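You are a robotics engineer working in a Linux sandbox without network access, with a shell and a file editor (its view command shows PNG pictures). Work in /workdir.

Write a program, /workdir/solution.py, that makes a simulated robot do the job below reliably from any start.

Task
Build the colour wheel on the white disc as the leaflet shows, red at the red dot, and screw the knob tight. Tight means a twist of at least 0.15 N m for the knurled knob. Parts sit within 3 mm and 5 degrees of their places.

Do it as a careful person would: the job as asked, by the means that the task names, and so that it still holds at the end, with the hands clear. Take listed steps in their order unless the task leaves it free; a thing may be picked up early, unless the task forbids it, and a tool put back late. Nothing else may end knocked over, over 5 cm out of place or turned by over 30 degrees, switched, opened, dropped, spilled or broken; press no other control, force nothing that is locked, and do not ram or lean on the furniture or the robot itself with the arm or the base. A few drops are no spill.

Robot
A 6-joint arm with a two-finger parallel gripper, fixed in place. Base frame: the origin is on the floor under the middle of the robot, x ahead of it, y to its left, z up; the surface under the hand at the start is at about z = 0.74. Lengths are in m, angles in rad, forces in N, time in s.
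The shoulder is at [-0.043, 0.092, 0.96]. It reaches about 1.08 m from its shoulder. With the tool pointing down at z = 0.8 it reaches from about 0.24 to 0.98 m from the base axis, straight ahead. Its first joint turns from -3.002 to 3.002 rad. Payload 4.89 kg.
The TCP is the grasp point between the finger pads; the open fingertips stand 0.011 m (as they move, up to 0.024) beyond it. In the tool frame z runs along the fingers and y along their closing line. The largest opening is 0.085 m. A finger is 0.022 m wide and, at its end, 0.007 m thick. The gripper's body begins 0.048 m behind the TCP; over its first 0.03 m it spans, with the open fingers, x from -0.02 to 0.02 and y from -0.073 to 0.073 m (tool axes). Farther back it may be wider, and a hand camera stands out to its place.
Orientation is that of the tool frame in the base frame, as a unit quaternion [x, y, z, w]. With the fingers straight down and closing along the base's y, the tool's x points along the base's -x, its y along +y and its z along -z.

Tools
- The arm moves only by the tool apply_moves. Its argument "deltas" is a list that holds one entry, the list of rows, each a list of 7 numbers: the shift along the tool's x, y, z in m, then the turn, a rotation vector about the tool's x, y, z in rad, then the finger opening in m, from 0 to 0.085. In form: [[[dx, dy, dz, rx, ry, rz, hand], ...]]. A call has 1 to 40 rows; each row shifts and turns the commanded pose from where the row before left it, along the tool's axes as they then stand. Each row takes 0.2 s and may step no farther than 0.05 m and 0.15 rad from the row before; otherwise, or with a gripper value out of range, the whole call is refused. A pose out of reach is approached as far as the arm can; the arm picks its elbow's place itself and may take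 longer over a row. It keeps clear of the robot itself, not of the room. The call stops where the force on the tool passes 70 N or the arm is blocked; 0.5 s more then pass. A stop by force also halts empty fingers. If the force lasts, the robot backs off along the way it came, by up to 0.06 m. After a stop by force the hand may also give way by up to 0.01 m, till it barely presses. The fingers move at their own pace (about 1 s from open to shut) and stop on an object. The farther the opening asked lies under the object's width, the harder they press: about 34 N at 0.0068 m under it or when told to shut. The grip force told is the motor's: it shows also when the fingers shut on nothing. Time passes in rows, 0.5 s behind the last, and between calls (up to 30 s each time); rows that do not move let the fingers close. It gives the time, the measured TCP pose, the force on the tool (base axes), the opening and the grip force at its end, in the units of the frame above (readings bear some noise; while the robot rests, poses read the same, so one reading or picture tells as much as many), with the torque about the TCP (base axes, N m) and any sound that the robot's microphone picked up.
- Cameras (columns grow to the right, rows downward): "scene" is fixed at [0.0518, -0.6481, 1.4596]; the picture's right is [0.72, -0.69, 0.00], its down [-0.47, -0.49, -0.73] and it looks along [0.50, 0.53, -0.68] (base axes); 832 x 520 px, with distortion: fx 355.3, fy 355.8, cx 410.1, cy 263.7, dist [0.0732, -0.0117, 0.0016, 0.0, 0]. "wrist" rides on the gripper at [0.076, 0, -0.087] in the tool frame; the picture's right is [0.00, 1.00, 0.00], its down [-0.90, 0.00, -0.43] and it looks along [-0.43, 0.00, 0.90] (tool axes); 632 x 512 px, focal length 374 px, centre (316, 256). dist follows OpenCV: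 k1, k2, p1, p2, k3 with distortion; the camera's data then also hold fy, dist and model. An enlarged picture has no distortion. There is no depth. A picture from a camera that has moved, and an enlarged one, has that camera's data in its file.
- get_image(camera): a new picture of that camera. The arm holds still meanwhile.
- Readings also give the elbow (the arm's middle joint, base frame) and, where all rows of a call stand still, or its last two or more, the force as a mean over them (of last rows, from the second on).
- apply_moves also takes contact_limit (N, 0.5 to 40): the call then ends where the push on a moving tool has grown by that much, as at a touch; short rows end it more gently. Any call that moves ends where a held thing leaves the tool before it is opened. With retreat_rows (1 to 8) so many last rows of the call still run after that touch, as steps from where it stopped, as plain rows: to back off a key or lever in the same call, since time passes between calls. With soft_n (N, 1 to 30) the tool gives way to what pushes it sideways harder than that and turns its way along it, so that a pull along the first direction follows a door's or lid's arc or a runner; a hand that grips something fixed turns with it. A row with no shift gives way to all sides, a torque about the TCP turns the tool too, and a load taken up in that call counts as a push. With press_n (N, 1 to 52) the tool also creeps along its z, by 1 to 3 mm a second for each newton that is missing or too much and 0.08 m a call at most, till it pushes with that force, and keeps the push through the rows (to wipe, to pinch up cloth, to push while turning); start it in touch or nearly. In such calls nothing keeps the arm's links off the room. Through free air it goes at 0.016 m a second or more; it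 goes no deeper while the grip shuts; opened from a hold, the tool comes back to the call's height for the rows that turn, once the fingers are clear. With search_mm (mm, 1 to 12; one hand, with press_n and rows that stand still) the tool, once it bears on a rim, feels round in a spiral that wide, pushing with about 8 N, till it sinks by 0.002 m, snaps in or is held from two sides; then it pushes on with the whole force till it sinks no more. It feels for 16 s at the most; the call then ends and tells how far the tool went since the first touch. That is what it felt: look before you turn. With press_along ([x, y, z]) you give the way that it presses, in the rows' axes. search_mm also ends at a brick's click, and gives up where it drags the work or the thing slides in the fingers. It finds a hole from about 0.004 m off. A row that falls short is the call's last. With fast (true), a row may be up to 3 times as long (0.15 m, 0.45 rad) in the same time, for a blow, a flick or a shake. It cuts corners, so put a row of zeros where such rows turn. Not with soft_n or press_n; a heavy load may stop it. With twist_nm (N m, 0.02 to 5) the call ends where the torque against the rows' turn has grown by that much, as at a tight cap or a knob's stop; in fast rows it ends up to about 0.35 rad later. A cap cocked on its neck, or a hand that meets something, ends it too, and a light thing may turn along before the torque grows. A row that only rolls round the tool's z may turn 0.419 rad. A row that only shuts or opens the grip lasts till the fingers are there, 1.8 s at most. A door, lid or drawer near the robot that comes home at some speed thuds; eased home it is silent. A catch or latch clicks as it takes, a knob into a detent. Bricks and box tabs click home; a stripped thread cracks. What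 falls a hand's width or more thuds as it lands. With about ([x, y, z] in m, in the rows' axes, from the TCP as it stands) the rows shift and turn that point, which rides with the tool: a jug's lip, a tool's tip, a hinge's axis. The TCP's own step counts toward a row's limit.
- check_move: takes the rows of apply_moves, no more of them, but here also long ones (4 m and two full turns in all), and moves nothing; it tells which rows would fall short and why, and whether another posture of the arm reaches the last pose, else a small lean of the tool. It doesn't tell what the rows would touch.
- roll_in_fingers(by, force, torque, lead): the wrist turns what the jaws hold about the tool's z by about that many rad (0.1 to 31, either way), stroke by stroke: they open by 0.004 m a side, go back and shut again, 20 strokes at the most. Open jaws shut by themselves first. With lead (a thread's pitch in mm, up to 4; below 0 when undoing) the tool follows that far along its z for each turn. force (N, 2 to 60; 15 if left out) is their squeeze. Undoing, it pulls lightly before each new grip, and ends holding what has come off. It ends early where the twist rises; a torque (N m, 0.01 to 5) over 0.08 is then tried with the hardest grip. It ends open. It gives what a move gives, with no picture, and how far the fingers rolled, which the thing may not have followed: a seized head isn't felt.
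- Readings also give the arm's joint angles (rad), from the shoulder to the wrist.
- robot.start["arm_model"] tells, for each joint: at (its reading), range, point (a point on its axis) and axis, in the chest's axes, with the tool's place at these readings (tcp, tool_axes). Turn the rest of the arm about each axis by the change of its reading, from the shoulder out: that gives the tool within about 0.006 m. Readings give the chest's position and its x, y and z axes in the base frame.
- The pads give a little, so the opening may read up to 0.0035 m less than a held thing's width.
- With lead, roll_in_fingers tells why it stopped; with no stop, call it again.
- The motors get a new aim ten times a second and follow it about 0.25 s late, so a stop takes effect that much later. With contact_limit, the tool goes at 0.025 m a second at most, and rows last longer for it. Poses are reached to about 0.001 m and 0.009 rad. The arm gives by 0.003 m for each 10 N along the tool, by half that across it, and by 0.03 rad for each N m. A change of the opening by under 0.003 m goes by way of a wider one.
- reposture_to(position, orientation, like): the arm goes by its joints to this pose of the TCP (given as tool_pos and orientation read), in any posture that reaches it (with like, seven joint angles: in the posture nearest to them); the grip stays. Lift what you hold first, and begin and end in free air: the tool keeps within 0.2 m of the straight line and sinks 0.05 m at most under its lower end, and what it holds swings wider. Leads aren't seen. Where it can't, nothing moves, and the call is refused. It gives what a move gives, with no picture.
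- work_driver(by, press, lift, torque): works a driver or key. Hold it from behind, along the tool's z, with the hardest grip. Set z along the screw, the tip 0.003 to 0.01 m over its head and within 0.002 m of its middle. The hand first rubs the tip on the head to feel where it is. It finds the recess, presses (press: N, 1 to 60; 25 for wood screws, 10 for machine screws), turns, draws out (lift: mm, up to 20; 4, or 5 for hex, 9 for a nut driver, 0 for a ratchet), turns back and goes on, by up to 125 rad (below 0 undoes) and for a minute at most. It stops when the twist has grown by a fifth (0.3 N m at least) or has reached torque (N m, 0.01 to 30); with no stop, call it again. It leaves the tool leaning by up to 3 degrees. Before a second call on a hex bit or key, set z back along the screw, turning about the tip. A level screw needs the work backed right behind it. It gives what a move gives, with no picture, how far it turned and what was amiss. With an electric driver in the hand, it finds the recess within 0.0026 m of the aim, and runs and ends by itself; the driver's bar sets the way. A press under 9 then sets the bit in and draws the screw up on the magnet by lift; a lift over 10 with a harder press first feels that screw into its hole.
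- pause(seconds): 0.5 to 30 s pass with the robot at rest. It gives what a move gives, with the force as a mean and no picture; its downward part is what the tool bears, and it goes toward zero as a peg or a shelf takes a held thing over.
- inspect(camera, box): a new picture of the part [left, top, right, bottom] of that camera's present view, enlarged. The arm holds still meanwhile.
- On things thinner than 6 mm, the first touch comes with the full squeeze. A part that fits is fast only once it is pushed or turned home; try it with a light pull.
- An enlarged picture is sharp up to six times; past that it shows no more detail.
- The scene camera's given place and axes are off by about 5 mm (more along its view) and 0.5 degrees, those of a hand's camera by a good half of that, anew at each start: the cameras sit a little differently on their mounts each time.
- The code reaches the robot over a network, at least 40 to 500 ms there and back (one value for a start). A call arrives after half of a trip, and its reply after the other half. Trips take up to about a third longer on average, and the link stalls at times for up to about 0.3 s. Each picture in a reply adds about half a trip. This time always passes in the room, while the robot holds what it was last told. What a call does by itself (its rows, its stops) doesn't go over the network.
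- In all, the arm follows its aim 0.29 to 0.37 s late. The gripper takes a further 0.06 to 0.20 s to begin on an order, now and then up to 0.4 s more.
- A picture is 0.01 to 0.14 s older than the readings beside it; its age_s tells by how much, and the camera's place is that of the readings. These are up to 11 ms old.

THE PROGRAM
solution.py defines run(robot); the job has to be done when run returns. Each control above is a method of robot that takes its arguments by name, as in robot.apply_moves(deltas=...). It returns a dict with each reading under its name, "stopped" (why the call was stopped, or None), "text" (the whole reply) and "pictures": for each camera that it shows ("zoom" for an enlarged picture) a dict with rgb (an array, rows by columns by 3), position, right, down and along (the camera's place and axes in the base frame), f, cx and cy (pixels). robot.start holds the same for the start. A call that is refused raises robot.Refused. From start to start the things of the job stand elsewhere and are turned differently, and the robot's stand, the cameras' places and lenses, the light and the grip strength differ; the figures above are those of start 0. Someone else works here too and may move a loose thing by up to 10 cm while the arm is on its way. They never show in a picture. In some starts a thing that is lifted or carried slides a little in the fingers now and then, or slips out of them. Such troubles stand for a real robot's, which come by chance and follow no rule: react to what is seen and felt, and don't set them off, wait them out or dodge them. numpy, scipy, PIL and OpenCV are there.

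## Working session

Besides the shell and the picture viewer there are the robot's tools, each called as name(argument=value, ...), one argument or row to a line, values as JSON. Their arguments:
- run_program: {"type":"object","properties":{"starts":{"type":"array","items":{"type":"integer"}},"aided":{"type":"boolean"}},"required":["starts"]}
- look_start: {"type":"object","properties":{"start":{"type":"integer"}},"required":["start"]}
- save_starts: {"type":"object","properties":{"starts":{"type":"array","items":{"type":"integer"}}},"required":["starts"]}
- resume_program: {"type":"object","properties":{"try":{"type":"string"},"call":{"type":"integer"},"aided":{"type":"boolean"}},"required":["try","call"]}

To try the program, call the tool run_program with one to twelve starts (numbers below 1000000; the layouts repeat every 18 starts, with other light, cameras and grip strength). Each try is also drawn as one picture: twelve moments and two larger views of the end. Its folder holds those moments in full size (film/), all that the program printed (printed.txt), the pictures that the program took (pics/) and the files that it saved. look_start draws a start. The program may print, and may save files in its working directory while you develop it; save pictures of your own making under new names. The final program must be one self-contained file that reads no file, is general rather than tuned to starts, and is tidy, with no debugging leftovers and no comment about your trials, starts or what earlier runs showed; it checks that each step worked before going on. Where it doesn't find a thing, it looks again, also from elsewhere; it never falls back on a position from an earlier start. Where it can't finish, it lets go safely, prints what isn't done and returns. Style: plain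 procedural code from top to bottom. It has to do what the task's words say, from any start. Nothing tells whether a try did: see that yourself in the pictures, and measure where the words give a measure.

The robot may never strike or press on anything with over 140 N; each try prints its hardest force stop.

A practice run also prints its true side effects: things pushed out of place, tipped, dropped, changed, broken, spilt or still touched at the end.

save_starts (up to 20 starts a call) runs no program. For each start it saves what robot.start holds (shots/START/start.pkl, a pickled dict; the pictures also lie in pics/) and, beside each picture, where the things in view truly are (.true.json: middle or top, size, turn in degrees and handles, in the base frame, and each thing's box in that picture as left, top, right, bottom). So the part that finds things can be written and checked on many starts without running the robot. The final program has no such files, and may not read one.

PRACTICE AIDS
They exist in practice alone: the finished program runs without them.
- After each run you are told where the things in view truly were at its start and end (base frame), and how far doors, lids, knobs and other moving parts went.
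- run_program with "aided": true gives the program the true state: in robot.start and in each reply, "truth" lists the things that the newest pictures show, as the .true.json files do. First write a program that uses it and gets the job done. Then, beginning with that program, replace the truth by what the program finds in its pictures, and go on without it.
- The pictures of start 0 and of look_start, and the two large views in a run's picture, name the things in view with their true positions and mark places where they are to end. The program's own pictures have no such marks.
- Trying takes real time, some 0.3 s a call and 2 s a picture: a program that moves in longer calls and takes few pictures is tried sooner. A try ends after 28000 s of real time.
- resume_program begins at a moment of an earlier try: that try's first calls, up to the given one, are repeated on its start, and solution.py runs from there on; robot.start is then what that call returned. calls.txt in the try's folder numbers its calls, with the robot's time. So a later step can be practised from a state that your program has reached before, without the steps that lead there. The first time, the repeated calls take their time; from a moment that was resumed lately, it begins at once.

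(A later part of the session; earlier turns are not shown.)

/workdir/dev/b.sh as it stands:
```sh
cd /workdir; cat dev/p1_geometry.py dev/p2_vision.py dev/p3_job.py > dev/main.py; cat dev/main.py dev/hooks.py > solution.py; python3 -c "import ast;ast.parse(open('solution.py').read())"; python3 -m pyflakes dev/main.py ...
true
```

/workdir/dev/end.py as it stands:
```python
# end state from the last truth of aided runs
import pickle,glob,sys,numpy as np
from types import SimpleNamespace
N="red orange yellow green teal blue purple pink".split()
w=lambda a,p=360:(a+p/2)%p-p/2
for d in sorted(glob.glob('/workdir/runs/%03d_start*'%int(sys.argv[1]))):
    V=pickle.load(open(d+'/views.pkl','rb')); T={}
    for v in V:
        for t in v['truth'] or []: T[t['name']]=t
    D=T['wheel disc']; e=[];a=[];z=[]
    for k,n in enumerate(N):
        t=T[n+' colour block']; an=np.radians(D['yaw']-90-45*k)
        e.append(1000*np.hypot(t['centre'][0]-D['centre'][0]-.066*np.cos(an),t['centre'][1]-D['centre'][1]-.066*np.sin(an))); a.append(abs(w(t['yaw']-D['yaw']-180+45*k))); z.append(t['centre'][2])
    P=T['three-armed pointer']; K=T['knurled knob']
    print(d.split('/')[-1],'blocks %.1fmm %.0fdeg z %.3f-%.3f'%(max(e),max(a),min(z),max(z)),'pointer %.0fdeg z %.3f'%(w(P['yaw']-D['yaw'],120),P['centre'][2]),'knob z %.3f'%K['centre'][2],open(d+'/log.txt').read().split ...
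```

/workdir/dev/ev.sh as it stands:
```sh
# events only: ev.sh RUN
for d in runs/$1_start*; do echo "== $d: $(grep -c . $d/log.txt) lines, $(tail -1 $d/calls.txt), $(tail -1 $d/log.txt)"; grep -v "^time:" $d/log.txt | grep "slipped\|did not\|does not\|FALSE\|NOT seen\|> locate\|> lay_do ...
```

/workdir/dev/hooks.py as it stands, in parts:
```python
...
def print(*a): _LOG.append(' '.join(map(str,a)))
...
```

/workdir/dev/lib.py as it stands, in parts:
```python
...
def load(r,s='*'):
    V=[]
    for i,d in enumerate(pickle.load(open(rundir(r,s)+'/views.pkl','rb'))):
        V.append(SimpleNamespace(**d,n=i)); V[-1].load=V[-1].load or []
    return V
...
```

run_program(
  starts=[36,37,38,39,40,41,42,43,44],
  aided=true,
)

```text
start 36: the program ran to its end; ended at 672 s after 258 calls; force stops 0; side effects: none; picture: runs/036_start36/film.png
truly, at the start (base frame, m): wheel disc middle [0.7, 0.375, 0.773], turned -45.0 degrees; red colour block middle [0.504, 0.168, 0.748], turned 89.0 degrees; orange colour block middle [0.457, 0.469, 0.748], turned -99.0 degrees; yellow colour block middle [0.896, 0.26, 0.748], turned -172.0 degrees; green colour block middle [0.375, 0.538, 0.748], turned 73.0 degrees; teal colour block middle [0.738, 0.151, 0.748], turned 7.0 degrees; blue colour block middle [0.568, 0.614, 0.748], turned -138.0 degrees; purple colour block middle [0.61, 0.515, 0.748], turned -124.0 degrees; pink colour block middle [0.843, 0.087, 0.748], turned -59.0 degrees; three-armed pointer middle [0.455, 0.277, 0.747], turned 49.0 degrees; knurled knob middle [0.618, 0.239, 0.748], turned 113.0 degrees
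truly, at the end (base frame, m): wheel disc middle [0.7, 0.375, 0.773], turned -45.0 degrees; red colour block middle [0.653, 0.328, 0.77], turned 135.0 degrees; orange colour block middle [0.634, 0.375, 0.77], turned 90.0 degrees; yellow colour block middle [0.653, 0.422, 0.77], turned 45.0 degrees; green colour block middle [0.7, 0.441, 0.77], turned 0.0 degrees; teal colour block middle [0.746, 0.422, 0.77], turned -45.0 degrees; blue colour block middle [0.765, 0.375, 0.77], turned -90.0 degrees; purple colour block middle [0.746, 0.328, 0.77], turned -135.0 degrees; pink colour block middle [0.699, 0.309, 0.77], turned -180.0 degrees; three-armed pointer middle [0.69, 0.366, 0.786], turned -45.0 degrees; knurled knob middle [0.7, 0.375, 0.801], turned 86.0 degrees; leaflet middle [0.923, 0.488, 0.873], turned -46.0 degrees
['the wheel is built and the knob is tight']

start 37: the program ran to its end; ended at 821 s after 298 calls; force stops 0; side effects: none; picture: runs/036_start37/film.png
truly, at the start (base frame, m): wheel disc middle [0.33, 0.66, 0.773], turned 0.0 degrees; red colour block middle [0.513, 0.625, 0.748], turned -105.0 degrees; orange colour block middle [0.155, 0.727, 0.748], turned 165.0 degrees; yellow colour block middle [0.588, 0.824, 0.748], turned 90.0 degrees; green colour block middle [0.058, 0.446, 0.748], turned -154.0 degrees; teal colour block middle [0.552, 0.498, 0.748], turned 87.0 degrees; blue colour block middle [0.011, 0.714, 0.748], turned -82.0 degrees; purple colour block middle [0.126, 0.574, 0.748], turned -88.0 degrees; pink colour block middle [0.654, 0.711, 0.748], turned -134.0 degrees; three-armed pointer middle [0.274, 0.451, 0.747], turned 67.0 degrees; knurled knob middle [0.44, 0.462, 0.748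], turned 177.0 degrees
truly, at the end (base frame, m): wheel disc middle [0.33, 0.659, 0.773], turned 0.0 degrees; red colour block middle [0.33, 0.593, 0.77], turned -180.0 degrees; orange colour block middle [0.284, 0.613, 0.77], turned 135.0 degrees; yellow colour block middle [0.264, 0.659, 0.77], turned 90.0 degrees; green colour block middle [0.283, 0.706, 0.77], turned 45.0 degrees; teal colour block middle [0.33, 0.725, 0.77], turned 0.0 degrees; blue colour block middle [0.377, 0.706, 0.77], turned -45.0 degrees; purple colour block middle [0.396, 0.659, 0.77], turned -90.0 degrees; pink colour block middle [0.376, 0.613, 0.77], turned -135.0 degrees; three-armed pointer middle [0.33, 0.646, 0.786], turned 0.0 degrees; knurled knob middle [0.33, 0.659, 0.801], turned -171.0 degrees; leaflet middle [0.314, 0.908, 0.873], turned 6.0 degrees
['the wheel is built and the knob is tight']

start 38: the program ran to its end; ended at 703 s after 259 calls; force stops 0; side effects: none; picture: runs/036_start38/film.png
truly, at the start (base frame, m): wheel disc middle [0.646, 0.396, 0.773], turned -41.0 degrees; red colour block middle [0.738, 0.221, 0.748], turned -62.0 degrees; orange colour block middle [0.506, 0.52, 0.748], turned -49.0 degrees; yellow colour block middle [0.853, 0.246, 0.748], turned 80.0 degrees; green colour block middle [0.393, 0.587, 0.748], turned -110.0 degrees; teal colour block middle [0.544, 0.173, 0.748], turned 145.0 degrees; blue colour block middle [0.535, 0.621, 0.748], turned 17.0 degrees; purple colour block middle [0.435, 0.453, 0.748], turned -28.0 degrees; pink colour block middle [0.82, 0.099, 0.748], turned -71.0 degrees; three-armed pointer middle [0.347, 0.294, 0.747], turned 156.0 degrees; knurled knob middle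 [0.45, 0.232, 0.748], turned 94.0 degrees
truly, at the end (base frame, m): wheel disc middle [0.645, 0.397, 0.773], turned -41.0 degrees; red colour block middle [0.602, 0.347, 0.77], turned 139.0 degrees; orange colour block middle [0.579, 0.392, 0.77], turned 94.0 degrees; yellow colour block middle [0.595, 0.44, 0.77], turned 50.0 degrees; green colour block middle [0.64, 0.463, 0.77], turned 4.0 degrees; teal colour block middle [0.688, 0.447, 0.77], turned -41.0 degrees; blue colour block middle [0.711, 0.402, 0.77], turned -87.0 degrees; purple colour block middle [0.695, 0.354, 0.77], turned -131.0 degrees; pink colour block middle [0.65, 0.331, 0.77], turned -175.0 degrees; three-armed pointer middle [0.657, 0.394, 0.786], turned 79.0 degrees; knurled knob middle [0.645, 0.397, 0.801], turned 61.0 degrees; leaflet middle [0.819, 0.565, 0.873], turned -45.0 degrees
['the wheel is built and the knob is tight']

start 39: the program ran to its end; ended at 836 s after 291 calls; force stops 0; side effects: none; picture: runs/036_start39/film.png
truly, at the start (base frame, m): wheel disc middle [0.779, 0.479, 0.773], turned 134.0 degrees; red colour block middle [0.708, 0.15, 0.748], turned -29.0 degrees; orange colour block middle [0.528, 0.581, 0.748], turned -44.0 degrees; yellow colour block middle [0.82, 0.214, 0.748], turned -111.0 degrees; green colour block middle [0.413, 0.503, 0.748], turned -167.0 degrees; teal colour block middle [0.979, 0.248, 0.748], turned 153.0 degrees; blue colour block middle [0.612, 0.655, 0.748], turned -86.0 degrees; purple colour block middle [0.562, 0.401, 0.748], turned -45.0 degrees; pink colour block middle [0.942, 0.336, 0.748], turned 47.0 degrees; three-armed pointer middle [0.581, 0.263, 0.747], turned -77.0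 degrees; knurled knob middle [0.724, 0.272, 0.748], turned 162.0 degrees
truly, at the end (base frame, m): wheel disc middle [0.777, 0.479, 0.773], turned 134.0 degrees; red colour block middle [0.824, 0.525, 0.77], turned -46.0 degrees; orange colour block middle [0.843, 0.478, 0.77], turned -91.0 degrees; yellow colour block middle [0.823, 0.431, 0.77], turned -136.0 degrees; green colour block middle [0.776, 0.413, 0.77], turned 179.0 degrees; teal colour block middle [0.73, 0.433, 0.77], turned 134.0 degrees; blue colour block middle [0.711, 0.48, 0.77], turned 89.0 degrees; purple colour block middle [0.731, 0.526, 0.77], turned 44.0 degrees; pink colour block middle [0.778, 0.545, 0.77], turned -1.0 degrees; three-armed pointer middle [0.764, 0.482, 0.786], turned -106.0 degrees; knurled knob middle [0.777, 0.479, 0.801], turned 164.0 degrees; leaflet middle [0.961, 0.635, 0.873], turned -45.0 degrees
['the wheel is built and the knob is tight']

start 40: the program ran to its end; ended at 889 s after 313 calls; force stops 0; side effects: none; picture: runs/036_start40/film.png
truly, at the start (base frame, m): wheel disc middle [0.665, 0.339, 0.773], turned -45.0 degrees; red colour block middle [0.792, 0.137, 0.748], turned 132.0 degrees; orange colour block middle [0.612, 0.539, 0.748], turned -34.0 degrees; yellow colour block middle [0.977, 0.212, 0.748], turned -60.0 degrees; green colour block middle [0.348, 0.21, 0.748], turned -39.0 degrees; teal colour block middle [0.611, 0.05, 0.748], turned -138.0 degrees; blue colour block middle [0.51, 0.632, 0.748], turned -115.0 degrees; purple colour block middle [0.46, 0.222, 0.748], turned -59.0 degrees; pink colour block middle [0.845, 0.224, 0.748], turned -138.0 degrees; three-armed pointer middle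 [0.453, 0.404, 0.747], turned 11.0 degrees; knurled knob middle [0.729, 0.091, 0.748], turned 148.0 degrees
truly, at the end (base frame, m): wheel disc middle [0.664, 0.339, 0.773], turned -45.0 degrees; red colour block middle [0.617, 0.292, 0.77], turned 135.0 degrees; orange colour block middle [0.598, 0.339, 0.77], turned 90.0 degrees; yellow colour block middle [0.617, 0.385, 0.77], turned 45.0 degrees; green colour block middle [0.664, 0.405, 0.77], turned 0.0 degrees; teal colour block middle [0.711, 0.386, 0.77], turned -45.0 degrees; blue colour block middle [0.73, 0.339, 0.77], turned -90.0 degrees; purple colour block middle [0.711, 0.292, 0.77], turned -135.0 degrees; pink colour block middle [0.664, 0.273, 0.77], turned -180.0 degrees; three-armed pointer middle [0.655, 0.329, 0.786], turned -45.0 degrees; knurled knob middle [0.664, 0.339, 0.801], turned 142.0 degrees; leaflet middle [0.845, 0.525, 0.873], turned -44.0 degrees
['the wheel is built and the knob is tight']

start 41: the program ran to its end; ended at 875 s after 294 calls; force stops 0; side effects: none; picture: runs/036_start41/film.png
truly, at the start (base frame, m): wheel disc middle [0.746, 0.342, 0.773], turned -50.0 degrees; red colour block middle [0.817, 0.14, 0.748], turned -41.0 degrees; orange colour block middle [0.659, 0.514, 0.748], turned -50.0 degrees; yellow colour block middle [1.025, 0.218, 0.748], turned -54.0 degrees; green colour block middle [0.401, 0.216, 0.748], turned -67.0 degrees; teal colour block middle [0.668, 0.107, 0.748], turned 65.0 degrees; blue colour block middle [0.561, 0.62, 0.748], turned 84.0 degrees; purple colour block middle [0.494, 0.497, 0.748], turned 71.0 degrees; pink colour block middle [0.919, 0.11, 0.748], turned -123.0 degrees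; three-armed pointer middle [0.538, 0.223, 0.747], turned 44.0 degrees; knurled knob middle [0.652, 0.199, 0.748], turned 180.0 degrees
truly, at the end (base frame, m): wheel disc middle [0.793, 0.315, 0.773], turned -50.0 degrees; red colour block middle [0.742, 0.273, 0.77], turned 129.0 degrees; orange colour block middle [0.727, 0.321, 0.77], turned 85.0 degrees; yellow colour block middle [0.751, 0.366, 0.77], turned 40.0 degrees; green colour block middle [0.799, 0.381, 0.77], turned -5.0 degrees; teal colour block middle [0.844, 0.357, 0.77], turned -50.0 degrees; blue colour block middle [0.859, 0.309, 0.77], turned -96.0 degrees; purple colour block middle [0.835, 0.264, 0.77], turned -140.0 degrees; pink colour block middle [0.787, 0.249, 0.77], turned 175.0 degrees; three-armed pointer middle [0.805, 0.311, 0.786], turned 70.0 degrees; knurled knob middle [0.793, 0.315, 0.801], turned 169.0 degrees; leaflet middle [0.925, 0.529, 0.873], turned -45.0 degrees; thumb nut middle [1.025, 0.042, 0.748], turned -45.0 degrees; pressure block middle [0.976, -0.007, 0.747], turned -41.0 degrees; brass spacer middle [0.93, -0.053, 0.746], turned -50.0 degrees
['the wheel is built and the knob is tight']

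start 42: the program ran to its end; ended at 875 s after 289 calls; force stops 0; side effects: none; picture: runs/036_start42/film.png
truly, at the start (base frame, m): wheel disc middle [0.793, 0.378, 0.773], turned 47.0 degrees; red colour block middle [0.877, 0.18, 0.748], turned 130.0 degrees; orange colour block middle [0.645, 0.551, 0.748], turned 154.0 degrees; yellow colour block middle [1.068, 0.278, 0.748], turned -123.0 degrees; green colour block middle [0.501, 0.546, 0.748], turned 38.0 degrees; teal colour block middle [0.665, 0.182, 0.748], turned 37.0 degrees; blue colour block middle [0.615, 0.675, 0.748], turned -72.0 degrees; purple colour block middle [0.585, 0.416, 0.748], turned 134.0 degrees; pink colour block middle [0.955, 0.252, 0.748], turned -60.0 degrees; three-armed pointer middle [0.574, 0.257, 0.747], turned 167.0 degrees; knurled knob middle [0.817, 0.13, 0.748], turned -114.0 degrees
truly, at the end (base frame, m): wheel disc middle [0.793, 0.378, 0.773], turned 47.0 degrees; red colour block middle [0.841, 0.332, 0.77], turned -133.0 degrees; orange colour block middle [0.795, 0.312, 0.77], turned -177.0 degrees; yellow colour block middle [0.748, 0.329, 0.77], turned 137.0 degrees; green colour block middle [0.727, 0.375, 0.77], turned 92.0 degrees; teal colour block middle [0.745, 0.422, 0.77], turned 47.0 degrees; blue colour block middle [0.791, 0.443, 0.77], turned 2.0 degrees; purple colour block middle [0.838, 0.426, 0.77], turned -43.0 degrees; pink colour block middle [0.859, 0.38, 0.77], turned -88.0 degrees; three-armed pointer middle [0.78, 0.374, 0.786], turned -73.0 degrees; knurled knob middle [0.793, 0.378, 0.801], turned -118.0 degrees; leaflet middle [0.961, 0.565, 0.873], turned -45.0 degrees; thumb nut middle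 [1.061, 0.078, 0.748], turned -45.0 degrees
['the wheel is built and the knob is tight']

start 43: the program ran to its end; ended at 713 s after 273 calls; force stops 0; side effects: none; picture: runs/036_start43/film.png
truly, at the start (base frame, m): wheel disc middle [0.735, 0.339, 0.773], turned -45.0 degrees; red colour block middle [0.812, 0.168, 0.748], turned 113.0 degrees; orange colour block middle [0.603, 0.478, 0.748], turned -29.0 degrees; yellow colour block middle [0.942, 0.283, 0.748], turned -42.0 degrees; green colour block middle [0.436, 0.485, 0.748], turned 73.0 degrees; teal colour block middle [0.736, 0.062, 0.748], turned 121.0 degrees; blue colour block middle [0.686, 0.558, 0.748], turned -44.0 degrees; purple colour block middle [0.482, 0.283, 0.748], turned 52.0 degrees; pink colour block middle [0.913, 0.21, 0.748], turned -45.0 degrees; three-armed pointer middle [0.572, 0.191, 0.747], turned 24.0 degrees; knurled knob middle [0.864, 0.093, 0.748], turned -37.0 degrees
truly, at the end (base frame, m): wheel disc middle [0.735, 0.34, 0.773], turned -45.0 degrees; red colour block middle [0.688, 0.293, 0.77], turned 135.0 degrees; orange colour block middle [0.669, 0.339, 0.77], turned 90.0 degrees; yellow colour block middle [0.688, 0.386, 0.77], turned 45.0 degrees; green colour block middle [0.735, 0.406, 0.77], turned 0.0 degrees; teal colour block middle [0.782, 0.386, 0.77], turned -45.0 degrees; blue colour block middle [0.801, 0.34, 0.77], turned -90.0 degrees; purple colour block middle [0.781, 0.293, 0.77], turned -135.0 degrees; pink colour block middle [0.735, 0.274, 0.77], turned -180.0 degrees; three-armed pointer middle [0.726, 0.331, 0.786], turned -44.0 degrees; knurled knob middle [0.735, 0.34, 0.801], turned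 -45.0 degrees; leaflet middle [0.905, 0.551, 0.873], turned -45.0 degrees
['the wheel is built and the knob is tight']

start 44: the program ran to its end; ended at 741 s after 273 calls; force stops 0; side effects: none; picture: runs/036_start44/film.png
truly, at the start (base frame, m): wheel disc middle [0.685, -0.223, 0.773], turned -83.0 degrees; red colour block middle [0.503, -0.48, 0.748], turned -108.0 degrees; orange colour block middle [0.697, -0.005, 0.748], turned 103.0 degrees; yellow colour block middle [0.774, -0.469, 0.748], turned -85.0 degrees; green colour block middle [0.508, 0.045, 0.748], turned -123.0 degrees; teal colour block middle [0.415, -0.284, 0.748], turned -40.0 degrees; blue colour block middle [0.81, 0.048, 0.748], turned -108.0 degrees; purple colour block middle [0.608, -0.023, 0.748], turned -79.0 degrees; pink colour block middle [0.64, -0.448, 0.748], turned -175.0 degrees; three-armed pointer middle [0.388, -0.126, 0.747], turned 116.0 degrees; knurled knob middle [0.508, -0.161, 0.748], turned 37.0 degrees; brass spacer middle [0.52, -0.645, 0.746], turned -95.0 degrees; pressure block middle [0.585, -0.645, 0.747], turned -86.0 degrees; thumb nut middle [0.655, -0.645, 0.748], turned -90.0 degrees; brass spacer middle [0.52, -0.705, 0.746], turned -85.0 degrees
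truly, at the end (base frame, m): wheel disc middle [0.685, -0.223, 0.773], turned -83.0 degrees; red colour block middle [0.62, -0.231, 0.77], turned 97.0 degrees; orange colour block middle [0.633, -0.182, 0.77], turned 52.0 degrees; yellow colour block middle [0.677, -0.157, 0.77], turned 7.0 degrees; green colour block middle [0.725, -0.171, 0.77], turned -38.0 degrees; teal colour block middle [0.75, -0.215, 0.77], turned -83.0 degrees; blue colour block middle [0.737, -0.263, 0.77], turned -127.0 degrees; purple colour block middle [0.693, -0.288, 0.77], turned -173.0 degrees; pink colour block middle [0.644, -0.275, 0.77], turned 142.0 degrees; three-armed pointer middle [0.69, -0.211, 0.786], turned 157.0 degrees; knurled knob middle [0.685, -0.223, 0.801], turned 11.0 degrees; leaflet middle [0.929, -0.23, 0.873], turned -90.0 degrees
['the wheel is built and the knob is tight']
```

```bash
cd /workdir; python3 dev/end.py 36; sh dev/ev.sh 036 60 | sed 's/> press () t=[0-9]*;//g'; for d in runs/036_start*; do grep TIGHT $d/log.txt | tr '\n' ';'; echo; done
```

```text
036_start36 blocks 1.0mm 0deg z 0.770-0.770 pointer 0deg z 0.786 knob z 0.801 the wheel is built and the knob is tight
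036_start37 blocks 0.9mm 0deg z 0.770-0.770 pointer 0deg z 0.786 knob z 0.801 the wheel is built and the knob is tight
036_start38 blocks 0.4mm 1deg z 0.770-0.770 pointer 0deg z 0.786 knob z 0.801 the wheel is built and the knob is tight
036_start39 blocks 0.5mm 0deg z 0.770-0.770 pointer 0deg z 0.786 knob z 0.801 the wheel is built and the knob is tight
036_start40 blocks 0.7mm 0deg z 0.770-0.770 pointer 0deg z 0.786 knob z 0.801 the wheel is built and the knob is tight
036_start41 blocks 0.6mm 1deg z 0.770-0.770 pointer 0deg z 0.786 knob z 0.801 the wheel is built and the knob is tight
036_start42 blocks 1.0mm 1deg z 0.770-0.770 pointer 0deg z 0.786 knob z 0.801 the wheel is built and the knob is tight
036_start43 blocks 1.0mm 0deg z 0.770-0.770 pointer 1deg z 0.786 knob z 0.801 the wheel is built and the knob is tight
036_start44 blocks 0.6mm 1deg z 0.770-0.770 pointer 0deg z 0.786 knob z 0.801 the wheel is built and the knob is tight
== runs/036_start36: 156 lines, 258 672.5 s apply_moves, cpu 48 pictures 42
the wheel is built and the knob is tight;
== runs/036_start37: 179 lines, 298 820.7 s apply_moves, cpu 54 pictures 46
> lay_down () t=196;> locate (yellow) t=208;> lay_down () t=476;> locate (pink) t=487;the wheel is built and the knob is tight;
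== runs/036_start38: 160 lines, 259 703.1 s apply_moves, cpu 52 pictures 44
> locate (knob) t=470;the wheel is built and the knob is tight;
== runs/036_start39: 176 lines, 291 835.7 s apply_moves, cpu 62 pictures 46
> lay_down () t=304;> locate (teal) t=316;> lay_down () t=490;> locate (pink) t=502;the wheel is built and the knob is tight;
== runs/036_start40: 185 lines, 313 889.0 s apply_moves, cpu 63 pictures 48
> lay_down () t=198;> locate (yellow) t=211;! t=339 <640.8 154.7 794.9 y-107.2 t0.4> F [0.0, -0.3, 0.0] ;the teal part slipped out of the fingers;hover FALSE None <0.1 0.0 23.7 y0.2 t0.4>;> locate (teal) t=339;the wheel is built and the knob is tight;
== runs/036_start41: 176 lines, 294 875.0 s apply_moves, cpu 52 pictures 49
> find_disc () t=36;> lay_down () t=246;> locate (yellow) t=260;the wheel is built and the knob is tight;
== runs/036_start42: 176 lines, 289 875.3 s apply_moves, cpu 54 pictures 46
> lay_down () t=202;> locate (yellow) t=216;> lay_down () t=505;> locate (pink) t=518;the wheel is built and the knob is tight;
== runs/036_start43: 166 lines, 273 712.7 s apply_moves, cpu 54 pictures 44
> lay_down () t=166;> locate (yellow) t=177;the wheel is built and the knob is tight;
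== runs/036_start44: 166 lines, 273 740.6 s apply_moves, cpu 58 pictures 44
> locate (teal) t=267;the wheel is built and the knob is tight;
TIGHT 0.2 reached 89.0 -45.0;TIGHT 0.28 reached 86.0 -45.0;TIGHT 0.28 reached 86.0 -45.0;
TIGHT 0.2 reached -170.0 0.0;TIGHT 0.28 reached -171.0 0.0;TIGHT 0.28 not -171.0 0.0;
TIGHT 0.2 reached 62.0 -41.0;TIGHT 0.28 reached 61.0 -41.0;TIGHT 0.28 reached 61.0 -41.0;
TIGHT 0.2 reached 171.0 134.0;TIGHT 0.28 reached 166.0 134.0;TIGHT 0.28 reached 164.0 134.0;
TIGHT 0.2 reached 152.0 -45.0;TIGHT 0.28 reached 146.0 -45.0;TIGHT 0.28 reached 142.0 -45.0;
TIGHT 0.2 reached 179.0 -50.0;TIGHT 0.28 reached 172.0 -50.0;TIGHT 0.28 reached 169.0 -50.0;
TIGHT 0.2 reached -117.0 47.0;TIGHT 0.28 reached -118.0 47.0;TIGHT 0.28 reached -118.0 47.0;
TIGHT 0.2 reached -39.0 -45.0;TIGHT 0.28 reached -42.0 -45.0;TIGHT 0.28 reached -45.0 -45.0;
TIGHT 0.2 reached 17.0 -83.0;TIGHT 0.28 reached 13.0 -83.0;TIGHT 0.28 reached 11.0 -83.0;
```

```bash
cd /workdir && cat > dev/t20.py <<'E'
import pickle,glob,sys,re,numpy as np
from types import SimpleNamespace
w=lambda a,p=360:(a+p/2)%p-p/2
for r in sys.argv[1:]:
  for d in sorted(glob.glob('/workdir/runs/%s_start*'%r)):
    V=pickle.load(open(d+'/views.pkl','rb')); H=[v for v in V if v['holding']=='knob']
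    if not H or not H[-1]['truth']: continue
    y=lambda v:[{t['name']:t['yaw'] for t in v['truth']}.get(n) for n in('knurled knob','wheel disc')]
    a=y(H[-1]); L=open(d+'/log.txt').read()
    T=re.findall(r'TIGHT (\S+) (?:reached|not) (\S+) (\S+)',L); e=y(V[-1])
    if r=='035': T=re.findall(r'TIGHT (\S+) .*\(\[(\S+), (\S+),',L)[2:]
    f=lambda k,dd:int(w((a[0]-a[1])-(float(k)-float(dd))))
    print(d.split('/')[-1],[(t,f(k,dd)) for t,k,dd in T] if T else f(*e),re.findall(r'rolled: ([\d.]+)',L)[2:3] if r!='035' else '')
E
python3 dev/t20.py 035 036 033 034 032 028 023
```

```text
035_start31 [('run', 9), ('0.1', 14), ('0.1', 14), ('0.15', 18), ('0.15', 20), ('0.18', 21), ('0.22', 25), ('0.22', 27), ('0.22', 29), ('0.26', 31), ('0.26', 31), ('0.3', 32), ('0.3', 32), ('0.35', 33), ('0.4', 34)] 
035_start34 [('run', 2), ('0.1', 4), ('0.1', 5), ('0.15', 8), ('0.15', 9), ('0.18', 10), ('0.22', 14), ('0.22', 15), ('0.22', 16), ('0.26', 18), ('0.26', 20), ('0.3', 23), ('0.3', 27), ('0.35', 28), ('0.4', 28)] 
035_start35 [('run', 1), ('0.1', 4), ('0.1', 6), ('0.15', 9), ('0.15', 10), ('0.18', 12), ('0.22', 16), ('0.22', 16), ('0.22', 16), ('0.26', 17), ('0.26', 21), ('0.3', 24), ('0.3', 26), ('0.35', 29), ('0.4', 30)] 
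036_start36 [('0.2', 18), ('0.28', 21), ('0.28', 21)] ['3.56']
036_start37 [('0.2', 17), ('0.28', 18), ('0.28', 18)] ['3.665']
036_start38 [('0.2', 24), ('0.28', 25), ('0.28', 25)] ['4.084']
036_start39 [('0.2', 15), ('0.28', 20), ('0.28', 22)] ['3.56']
036_start40 [('0.2', 11), ('0.28', 17), ('0.28', 21)] ['4.014']
036_start41 [('0.2', 11), ('0.28', 18), ('0.28', 21)] ['3.543']
036_start42 [('0.2', 20), ('0.28', 21), ('0.28', 21)] ['3.927']
036_start43 [('0.2', 17), ('0.28', 20), ('0.28', 23)] ['3.543']
036_start44 [('0.2', 19), ('0.28', 23), ('0.28', 25)] ['3.997']
033_start31 20 ['3.56']
033_start32 19 ['4.014']
034_start31 0 ['3.56']
034_start33 0 ['3.91']
032_start27 26 ['3.665']
032_start28 24 ['3.595']
032_start30 20 ['3.962']
028_start0 32 ['3.526']
028_start12 18 ['3.56']
028_start5 13 ['3.648']
023_start19 20 ['8.133']
023_start20 23 ['4.014']
023_start21 24 ['3.979']
023_start22 31 ['3.944']
023_start23 14 ['3.595']
023_start24 19 ['3.979']
023_start25 26 ['3.526']
023_start26 21 ['3.979']
```

```bash
cd /workdir && sh dev/b.sh && wc -l dev/main.py && awk 'length>120' dev/main.py | wc -l && python3 -m pyflakes dev/main.py 2>&1 | head; ls dev runs | head -100
```

```text
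1228 dev/main.py
1
python3.13: No module named pyflakes
dev:
a.png
an.py
b.sh
base.py
cal1.py
drop.py
ed.py
end.py
ev.sh
g.py
hooks.py
knobs.pkl
lib.py
m0.png
m1.png
m2.png
main.py
main_019.py
mm.py
mont.py
p1_geometry.py
p2_vision.py
p3_job.py
rect.py
rows.pkl
sl.sh
t1.py
t10.py
t11.py
t12.py
t13.py
t14.py
t15.py
t16.py
t17.py
t18.py
t19.py
t2.py
t20.py
t3.py
t4.py
t5.py
t6.py
t7.py
t8.py
t9.py
t_mask.py
t_match.py
tight.py
tumble.py
tumble_knob.py
under.pkl
v26
v36
x1.npy

runs:
002_start1
003_start16
004_start16
005_start16
006_start16
007_start16
011_start0
012_start0
012_start1
012_start2
012_start3
013_start2
014_start2
014_start5
015_start0
015_start2
016_start0
017_start3
017_start4
017_start5
017_start6
017_start7
017_start8
018_start10
018_start11
018_start12
018_start13
018_start14
018_start15
018_start16
018_start17
018_start9
019_start0
019_start11
019_start12
020_start0
020_start11
020_start12
022_start18
023_start19
023_start20
023_start21
```

```bash
cd /workdir && sed -n 1,420p dev/main.py
```

```text
"""Build the colour wheel: eight blocks on the disc's pegs, then the pointer, then the knob.

Parts are found by matching their outlines in the pictures and are named by their colour.
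Lengths are in m and angles in rad. Poses are 4 x 4 matrices in the base frame; a part's own
origin is the middle of its underside.
"""
from itertools import product
from types import SimpleNamespace

import cv2
import numpy as np
from scipy.ndimage import map_coordinates, maximum_filter1d
from scipy.optimize import least_squares
from scipy.spatial.transform import Rotation

# ---------------------------------------------------------------- the job

# The leaflet's order, clockwise from the red dot as seen from above, with each hue in degrees.
HUES = {"red": 1, "orange": 26, "yellow": 55, "green": 110,
        "teal": 173, "blue": 222, "purple": 271, "pink": 330}
PARTS = [*HUES, "pointer", "knob"]

TABLE = 0.74
DISC_RADIUS, DISC_HEIGHT = 0.1156, 0.022
DOT_OUT, DOT_RADIUS = 0.104, 0.0079
PEG_OUT, PEG_HEIGHT = 0.066, 0.0095
BOSS_RADIUS, BOSS_TOP, STUD_TOP = 0.0107, 0.0394, 0.066
BLOCK_WIDTH, BLOCK_HEIGHT, BEVEL = 0.052, 0.016, 0.0004
BLOCK_OUTLINE = np.array([(-0.0374, 0.026), (-0.0158, -0.026), (0.0158, -0.026), (0.0374, 0.026)])
HUB_RADIUS, HUB_HEIGHT, ARM_HEIGHT = 0.011, 0.014, 0.0025
ARM_OUTLINE = np.array([(0.009, -0.0049), (0.04, -0.0039), (0.0518, 0), (0.04, 0.0039), (0.009, 0.0049)])
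KNOB_RADIUS, KNURL_RADIUS, KNOB_HEIGHT, HOLE_RADIUS = 0.0132, 0.0137, 0.016, 0.0033
COLLAR_RADIUS, COLLAR_HEIGHT = 0.0077, 0.005
KNOB_LEAD = 1.0  # mm a turn
SNUG_TWIST, FINAL_TWIST = 0.2, 0.28  # N m, both over the 0.15 asked for

UP = np.array([0.0, 0.0, 1.0])


# ---------------------------------------------------------------- geometry

def wrap(angle, period=2 * np.pi):
    return (angle + period / 2) % period - period / 2


def heading(angle):
    return np.array([np.cos(angle), np.sin(angle), 0.0])


def rotation(vector):
    return Rotation.from_rotvec(vector).as_matrix()


def angle_between(first, second):
    return np.arccos(np.clip(first @ second, -1.0, 1.0))


def swing(start, end):
    """The rotation vector that takes one direction to another."""
    return np.cross(start, end) / np.sinc(angle_between(start, end) / np.pi)


def make_pose(position, turn):
    pose = np.eye(4)
    pose[:3, :3], pose[:3, 3] = turn, position
    return pose


def flat_pose(x, y, z, yaw=0.0):
    return make_pose((x, y, z), rotation(yaw * UP))


def shifted(pose, shift):
    return make_pose(pose[:3, 3] + shift, pose[:3, :3])


def transform(pose, points):
    return points @ pose[:3, :3].T + pose[:3, 3]


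def yaw_of(pose):
    return np.arctan2(pose[1, 0], pose[0, 0])


def tilt_of(pose):
    """How far a pose's z is from upright, whether it points up or down."""
    return np.arccos(min(1.0, abs(pose[2, 2])))


def on_edge(pose):
    return tilt_of(pose) > np.radians(65)


def gap(first, second):
    """The level distance between two poses."""
    return np.linalg.norm(first[:2, 3] - second[:2, 3])


def circle(radius, corners=48):
    angles = np.linspace(0, 2 * np.pi, corners, endpoint=False)
    return radius * np.c_[np.cos(angles), np.sin(angles)]


def raised(outline, z):
    return np.c_[outline, np.full(len(outline), z)]


def prism(outline, low, high):
    return np.vstack([raised(outline, low), raised(outline, high)])


def rectangle(x0, x1, y0, y1):
    return np.array([(x0, y0), (x1, y0), (x1, y1), (x0, y1)])


def points_along(loop, spacing):
    """Evenly spread points on a closed polygon, and its direction at each."""
    points, directions = [], []
    for start, end in zip(loop, np.roll(loop, -1, axis=0)):
        length = np.linalg.norm(end - start)
        count = max(1, round(length / spacing))
        points += [start + (end - start) * (i + 0.5) / count for i in range(count)]
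        directions += [(end - start) / length] * count
    return np.array(points), np.array(directions)


# ---------------------------------------------------------------- the parts' shapes

def make_shape(height, level, outline, loops, solids=(), period=2 * np.pi):
    """A shape for matching, which repeats after a turn by period (0 for a round one).

    The first search uses the polygons of the outline, all at one level. The close fit uses the
    loops, which are edges in plain view, and the silhouette of the convex solids.
    """
    return SimpleNamespace(height=height, level=level, outline=[raised(polygon, level) for polygon in outline],
                           loops=list(loops), solids=list(solids), period=period)


def seat_in_disc(name):
    """Where a part belongs, in the frame of the disc, whose x points at the red dot."""
    if name == "pointer":
        return flat_pose(0, 0, BOSS_TOP)
    if name == "knob":
        return flat_pose(0, 0, BOSS_TOP + HUB_HEIGHT)
    angle = -PARTS.index(name) * np.pi / 4
    return flat_pose(*PEG_OUT * heading(angle)[:2], DISC_HEIGHT, angle - np.pi / 2)


ARMS = [ARM_OUTLINE @ rotation(k * 2 * np.pi / 3 * UP)[:2, :2] for k in range(3)]
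BLOCK = make_shape(BLOCK_HEIGHT, BLOCK_HEIGHT, [BLOCK_OUTLINE], [raised(BLOCK_OUTLINE, BLOCK_HEIGHT - BEVEL)],
                   [prism(BLOCK_OUTLINE, BEVEL, BLOCK_HEIGHT - BEVEL)])
POINTER = make_shape(HUB_HEIGHT, ARM_HEIGHT, ARMS, [raised(circle(HOLE_RADIUS, 12), HUB_HEIGHT)],
                     [prism(circle(HUB_RADIUS, 24), 0, HUB_HEIGHT)] + [prism(arm, 0, ARM_HEIGHT) for arm in ARMS],
                     period=2 * np.pi / 3)
KNOB_TOP = [circle(KNOB_RADIUS, 32), circle(HOLE_RADIUS, 16)]
KNURL = np.vstack([raised(circle(KNURL_RADIUS, 24), COLLAR_HEIGHT), raised(circle(KNOB_RADIUS, 24), KNOB_HEIGHT)])
KNOB = make_shape(KNOB_HEIGHT, KNOB_HEIGHT, KNOB_TOP, [raised(loop, KNOB_HEIGHT) for loop in KNOB_TOP],
                  [KNURL, prism(circle(COLLAR_RADIUS, 24), 0, COLLAR_HEIGHT)], period=0)
DISC = make_shape(DISC_HEIGHT, DISC_HEIGHT, [circle(DISC_RADIUS, 180)],
                  [raised(circle(DISC_RADIUS, 180), DISC_HEIGHT),
                   raised(circle(DOT_RADIUS, 24) + [DOT_OUT, 0], DISC_HEIGHT)], period=0)
PEG = np.vstack([prism(rectangle(-0.0119, 0.0119, -0.0069, 0.0069), 0, PEG_HEIGHT - 0.003),
                 raised(rectangle(-0.0089, 0.0089, -0.0039, 0.0039), PEG_HEIGHT)])
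BOSS = prism(circle(BOSS_RADIUS, 24), DISC_HEIGHT, BOSS_TOP)
SHAPES = {**dict.fromkeys(HUES, BLOCK), "pointer": POINTER, "knob": KNOB}

# A part that stands on edge shows about this rectangle: half its length, half its width, its level.
EDGEWISE = {**dict.fromkeys(HUES, (0.03, 0.008, 0.03)), "knob": (0.0125, 0.0055, 0.018)}


def turned_over(shape, pose):
    return pose @ make_pose(shape.height * UP, rotation((0, np.pi, 0)))


def stances(shape):
    """The poses in which a shape can stand on edge over the origin, with its faces along x."""
    corners = shape.outline[0] * [1, 1, 0]
    poses = []
    for start, end in list(zip(corners, np.roll(corners, -1, axis=0)))[:None if shape.period else 1]:
        along = (end - start) / np.linalg.norm(end - start)
        inward = np.cross(UP, along)
        poses.append(make_pose((0, shape.height / 2, -start @ inward), [along, -UP, inward]))
    return poses


# ---------------------------------------------------------------- the arm and the hand

SHOULDER = np.array([0.06, 0.0, 0.96])
ARM_LENGTH, ARM_SIDE, WRIST_LINK, TOOL_LENGTH = 0.817, 0.134, 0.100, 0.242
ROLL_LIMIT, MOST_LEAN = np.radians(171), np.radians(45)
OPEN = 0.085
DOWN = np.diag([-1.0, 1.0, -1.0])


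def tip_length(opening):
    """How far the fingertips stand beyond the TCP."""
    return np.interp(opening, [0.02, 0.028, 0.04, 0.052, 0.064, 0.075, 0.085],
                     [0.0242, 0.0237, 0.0224, 0.0203, 0.0178, 0.0145, 0.0106])


def finger_boxes(opening):
    """The fingers and their links as boxes (x0, x1, y0, y1, z0, z1) in the tool frame."""
    y, tip = opening / 2, tip_length(opening)
    right = [(-0.011, 0.011, y, y + 0.007, tip - 0.038, tip),
             (-0.008, 0.008, y, y + 0.014, tip - 0.042, tip - 0.007),
             (-0.008, 0.008, y, y + 0.032, tip - 0.06, tip - 0.041),
             (-0.018, 0.018, y - 0.008, y + 0.03, -0.075, tip - 0.045),
             (-0.008, 0.008, y, 0.062 + y / 4, -0.09, tip - 0.066)]
    return right + [(x0, x1, -y1, -y0, z0, z1) for x0, x1, y0, y1, z0, z1 in right]


BODY_BOXES = [(-0.02, 0.02, -0.04, 0.04, -0.095, -0.048), (-0.038, 0.038, -0.038, 0.038, -0.24, -0.095),
              (0.06, 0.096, -0.016, 0.016, -0.116, -0.081), (-0.053, -0.03, -0.02, 0.02, -0.12, -0.081),
              (-0.06, 0.06, -0.06, 0.06, -0.31, -0.19)]


def box_corners(box):
    return prism(rectangle(*box[:4]), *box[4:])


def arm_bearing(tool):
    """The angle of the arm's first joint at this pose of the tool."""
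    wrist = tool[:3, 3] - TOOL_LENGTH * tool[:3, 2] - SHOULDER
    return np.arctan2(wrist[1], wrist[0]) - np.arcsin(min(1.0, ARM_SIDE / np.hypot(*wrist[:2])))


def spare_reach(tool):
    """How much the arm could still stretch at this pose of the tool."""
    side = heading(arm_bearing(tool) + np.pi / 2)
    link = np.cross(tool[:3, 2], side)
    inner = (tool[:3, 3] - TOOL_LENGTH * tool[:3, 2] - SHOULDER - ARM_SIDE * side
             - WRIST_LINK * link / np.linalg.norm(link))
    return ARM_LENGTH - np.linalg.norm(inner)


def outward(position):
    return heading(np.arctan2(position[1] - SHOULDER[1], position[0] - SHOULDER[0]))


def lean_of(tool):
    """The rotation vector that takes a tool pointing straight down to this tool's direction."""
    return swing(-UP, tool[:3, 2])


def roll_of(tool):
    """About the last joint's angle: 0 with the camera on the robot's side of the hand."""
    upright = rotation(-lean_of(tool)) @ tool[:3, :3] @ DOWN
    return wrap(arm_bearing(tool) - np.arctan2(upright[1, 0], upright[0, 0]))


def tool_pose(position, roll, lean=(0.0, 0.0, 0.0)):
    tool = make_pose(position, rotation(lean) @ DOWN)
    tool[:3, :3] = rotation(lean) @ rotation((arm_bearing(tool) - roll) * UP) @ DOWN
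    return tool


def within_reach(tool, pivot=None):
    """The pose, leant outward about the pivot by just as much as the arm needs to reach it."""
    pivot = tool[:3, 3] if pivot is None else pivot
    turn = rotation(np.radians(0.5) * np.cross(-UP, outward(pivot)))
    while spare_reach(tool) < 0.003 and tilt_of(tool) < np.radians(50):
        tool = make_pose(pivot - turn @ pivot, turn) @ tool
    return tool


# ---------------------------------------------------------------- pictures

def make_view(picture, mount=None, tool=None, opening=None):
    """A picture with its camera. mount corrects the hand camera: a shift and a turn."""
    axes = Rotation.from_matrix(np.array([picture["right"], picture["down"], picture["along"]]).T)
    rgb = np.asarray(picture["rgb"], np.float32) / 255
    return SimpleNamespace(rgb=rgb, lab=cv2.cvtColor(rgb, cv2.COLOR_RGB2Lab), tool=tool, opening=opening,
                           camera=make_pose(picture["position"], axes.as_matrix()),
                           mount=np.zeros(6) if mount is None else mount,
                           focal=np.array([picture["f"], picture.get("fy", picture["f"])]),
                           centre=np.array([picture["cx"], picture["cy"]]) - 0.5,
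                           lens=picture.get("dist", np.zeros(5)), load=[])


def project(view, points):
    camera = view.camera @ make_pose(view.mount[:3], rotation(view.mount[3:]))
    local = (points - camera[:3, 3]) @ camera[:3, :3]
    x, y = np.moveaxis(local[..., :2] / np.maximum(local[..., 2:], 1e-3), -1, 0)
    k1, k2, p1, p2, k3 = view.lens[:5]
    rr = np.minimum(x * x + y * y, 4.0)
    scale = 1 + rr * (k1 + rr * (k2 + rr * k3))
    bent = np.stack([x * scale + 2 * p1 * x * y + p2 * (rr + 2 * x * x),
                     y * scale + 2 * p2 * x * y + p1 * (rr + 2 * y * y)], axis=-1)
    return np.clip(bent * view.focal + view.centre, -1e4, 1e4)


def pixels_for(view, pose, length):
    return length * view.focal[0] / np.linalg.norm(pose[:3, 3] - view.camera[:3, 3])


def sample(image, pixels):
    """The image's channels at sub-pixel places."""
    where = [pixels[..., 1], pixels[..., 0]]
    return np.stack([map_coordinates(image[..., c], where, order=1, mode="nearest")
                     for c in range(image.shape[2])], axis=-1)


def unhidden(view, of_load=False):
    """A mask of the pixels that the fingers and (unless it is looked for) what they hold leave free."""
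    solids = [] if of_load else list(view.load)
    if view.tool is not None:
        depth = tip_length(view.opening) - 0.014 if of_load else np.inf
        solids += [transform(view.tool, box_corners((*box[:5], min(box[5], depth))))
                   for box in finger_boxes(view.opening) + BODY_BOXES[:1]]
    mask = np.zeros(view.rgb.shape[:2], np.uint8)
    mask[1:-1, 1:-1] = 1
    for solid in solids:
        cv2.fillConvexPoly(mask, cv2.convexHull(project(view, solid).round().astype(np.int32)), 0)
    return cv2.erode(mask, np.ones((5, 5), np.uint8))


def from_above(view, centre, z, half, step):
    """The picture laid out on a level square: its grid of points, Lab colours and seen pixels."""
    line = np.arange(-half, half, step)
    x, y = np.meshgrid(centre[0] + line, centre[1] + line)
    grid = np.stack([x, y, np.full_like(x, z)], axis=-1)
    pixels = project(view, grid).astype(np.float32)
    lab = cv2.remap(view.lab, pixels, None, cv2.INTER_LINEAR, borderMode=cv2.BORDER_REPLICATE)
    return grid, lab, cv2.remap(unhidden(view), pixels, None, cv2.INTER_NEAREST)


def match(view, shape, centre, z, half, step, count, within=np.inf):
    """The best few (score, pose) at which the shape's outline lies on edges, standing at height z."""
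    grid, lab, seen = from_above(view, centre, z + shape.level, half, step)
    lab = cv2.GaussianBlur(lab, (0, 0), 0.8)
    slope = cv2.Sobel(lab, -1, 1, 0, scale=1 / 8) + 1j * cv2.Sobel(lab, -1, 0, 1, scale=1 / 8)
    edges = (slope * slope).sum(axis=-1)  # doubled angles, so that an edge's sign does not count
    strength = np.abs(edges)
    edges *= seen / (np.sqrt(strength * cv2.dilate(strength, np.ones((5, 5)))) + 2.0)

    length = sum(np.linalg.norm(loop - np.roll(loop, 1, axis=0), axis=1).sum() for loop in shape.outline)
    points, directions = map(np.vstack, zip(*[points_along(loop, length / 45) for loop in shape.outline]))
    points, directions = points[:, :2] @ [1, 1j] / step, directions[:, :2] @ [1, 1j]
    pad, size = int(np.abs(points).max()) + 2, len(grid)
    real, imag = (np.pad(part, pad).astype(np.float32) for part in (edges.real, edges.imag))
    best, best_yaw = np.full((size, size), -1.0, np.float32), np.zeros((size, size))
    for yaw in np.arange(0, shape.period or 0.01, np.radians(5)):
        score = np.zeros_like(best)
        for point, normal in zip(points * np.exp(1j * yaw), -(directions * np.exp(1j * yaw)) ** 2):
            row, column = pad + round(point.imag), pad + round(point.real)
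            window = np.s_[row:row + size, column:column + size]
            cv2.scaleAdd(real[window], normal.real / len(points), score, score)
            cv2.scaleAdd(imag[window], normal.imag / len(points), score, score)
        best_yaw[score > best] = yaw
        best = np.maximum(best, score)

    best[np.linalg.norm(grid[..., :2] - centre[:2], axis=-1) > within] = -1
    found = []
    for _ in range(count):
        row, column = map(int, np.unravel_index(best.argmax(), best.shape))
        found.append((float(best[row, column]), flat_pose(*grid[row, column, :2], z, best_yaw[row, column])))
        cv2.circle(best, (column, row), int(0.7 * pad), -1, -1)
    return found


def visible_edges(view, shape, pose, mask):
    """Points on the shape's edges that nothing hides, and the edges' directions there."""
    eye = transform(np.linalg.inv(pose), view.camera[:3, 3])
    edges = [(loop, loop[0, 2] + 0.001) for loop in shape.loops if loop[0, 2] < eye[2]]
    heights = np.zeros(mask.shape, np.float32)
    for solid in sorted(shape.solids, key=lambda solid: solid[:, 2].max()):
        pixels = project(view, transform(pose, solid)).astype(np.float32)
        order = cv2.convexHull(pixels, returnPoints=False)[:, 0]
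        edges.append((solid[order], solid[:, 2].max() - 0.001))
        cv2.fillConvexPoly(heights, pixels[order].round().astype(np.int32), float(solid[:, 2].max()))
    heights = np.where(mask, cv2.erode(heights, np.ones((5, 5), np.uint8)), np.inf)
    points, directions = [np.zeros((0, 3))], [np.zeros((0, 3))]
    for loop, height in edges:
        on_loop, direction = points_along(loop, 0.0025)
        pixels = np.clip(project(view, transform(pose, on_loop)).round(), 0, np.flip(mask.shape) - 1).astype(int)
        seen = heights[pixels[:, 1], pixels[:, 0]] < height
        points.append(on_loop[seen])
        directions.append(direction[seen])
    return np.vstack(points), np.vstack(directions)


def find_edges(view, shape, pose, mask, reach):
    """For points on the shape's visible edges, the strongest edge in the picture within reach.

    Gives the points (in the shape's frame), their normals and edges (in pixels), and whether an
    edge was there at all.
    """
    points, directions = visible_edges(view, shape, pose, mask)
    pixels = project(view, transform(pose, points))
    along = project(view, transform(pose, points + 1e-4 * directions)) - pixels
    along /= np.linalg.norm(along, axis=1, keepdims=True) + 1e-9
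    normals = along[:, ::-1] * [1, -1]

    span = max(2.0, pixels_for(view, pose, reach))
    offsets = np.arange(-span - 1.5, span + 1.6, 0.5)
    line = pixels[:, None] + offsets[:, None] * normals[:, None]
    profile = sum(sample(view.lab, line + side * along[:, None]) for side in (-1, 0, 1)) / 3
    change = np.linalg.norm(profile[:, 4:] - profile[:, :-4], axis=-1)
    offsets, inner = offsets[3:-3], change[:, 1:-1]
    peaks = inner * ((inner >= change[:, :-2]) & (inner >= change[:, 2:]))
    at = (np.sqrt(peaks) * np.exp(-0.5 * (offsets / span) ** 2)).argmax(axis=1)
    rows = np.arange(len(at))
    before, peak, after = (change[rows, at + k] for k in range(3))
    offset = offsets[at] + 0.25 * np.clip((after - before) / np.maximum(2 * peak - before - after, 1e-6), -1, 1)
    return points, normals, pixels + offset[:, None] * normals, peaks[rows, at] > 3.0


FLAT, ANY = (0, 1, 5), (0, 1, 2, 3, 4, 5)


def fit(views, shape, pose, free=FLAT, reach=0.004, of_load=False, calibrate=False):
    """Draw the shape onto the pictures' edges. Gives its pose and the share of edge points that agree.

    free names the shifts (0 to 2) and turns (3 to 5) that may change, in the shape's axes. With
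    calibrate, the mount that the views share is fitted too.
    """
    masks = [unhidden(view, of_load) for view in views]
    free, mount = list(free), views[0].mount
    spread = np.array([0.003] * 3 + [0.05] * 3)[free]
    if calibrate:
```

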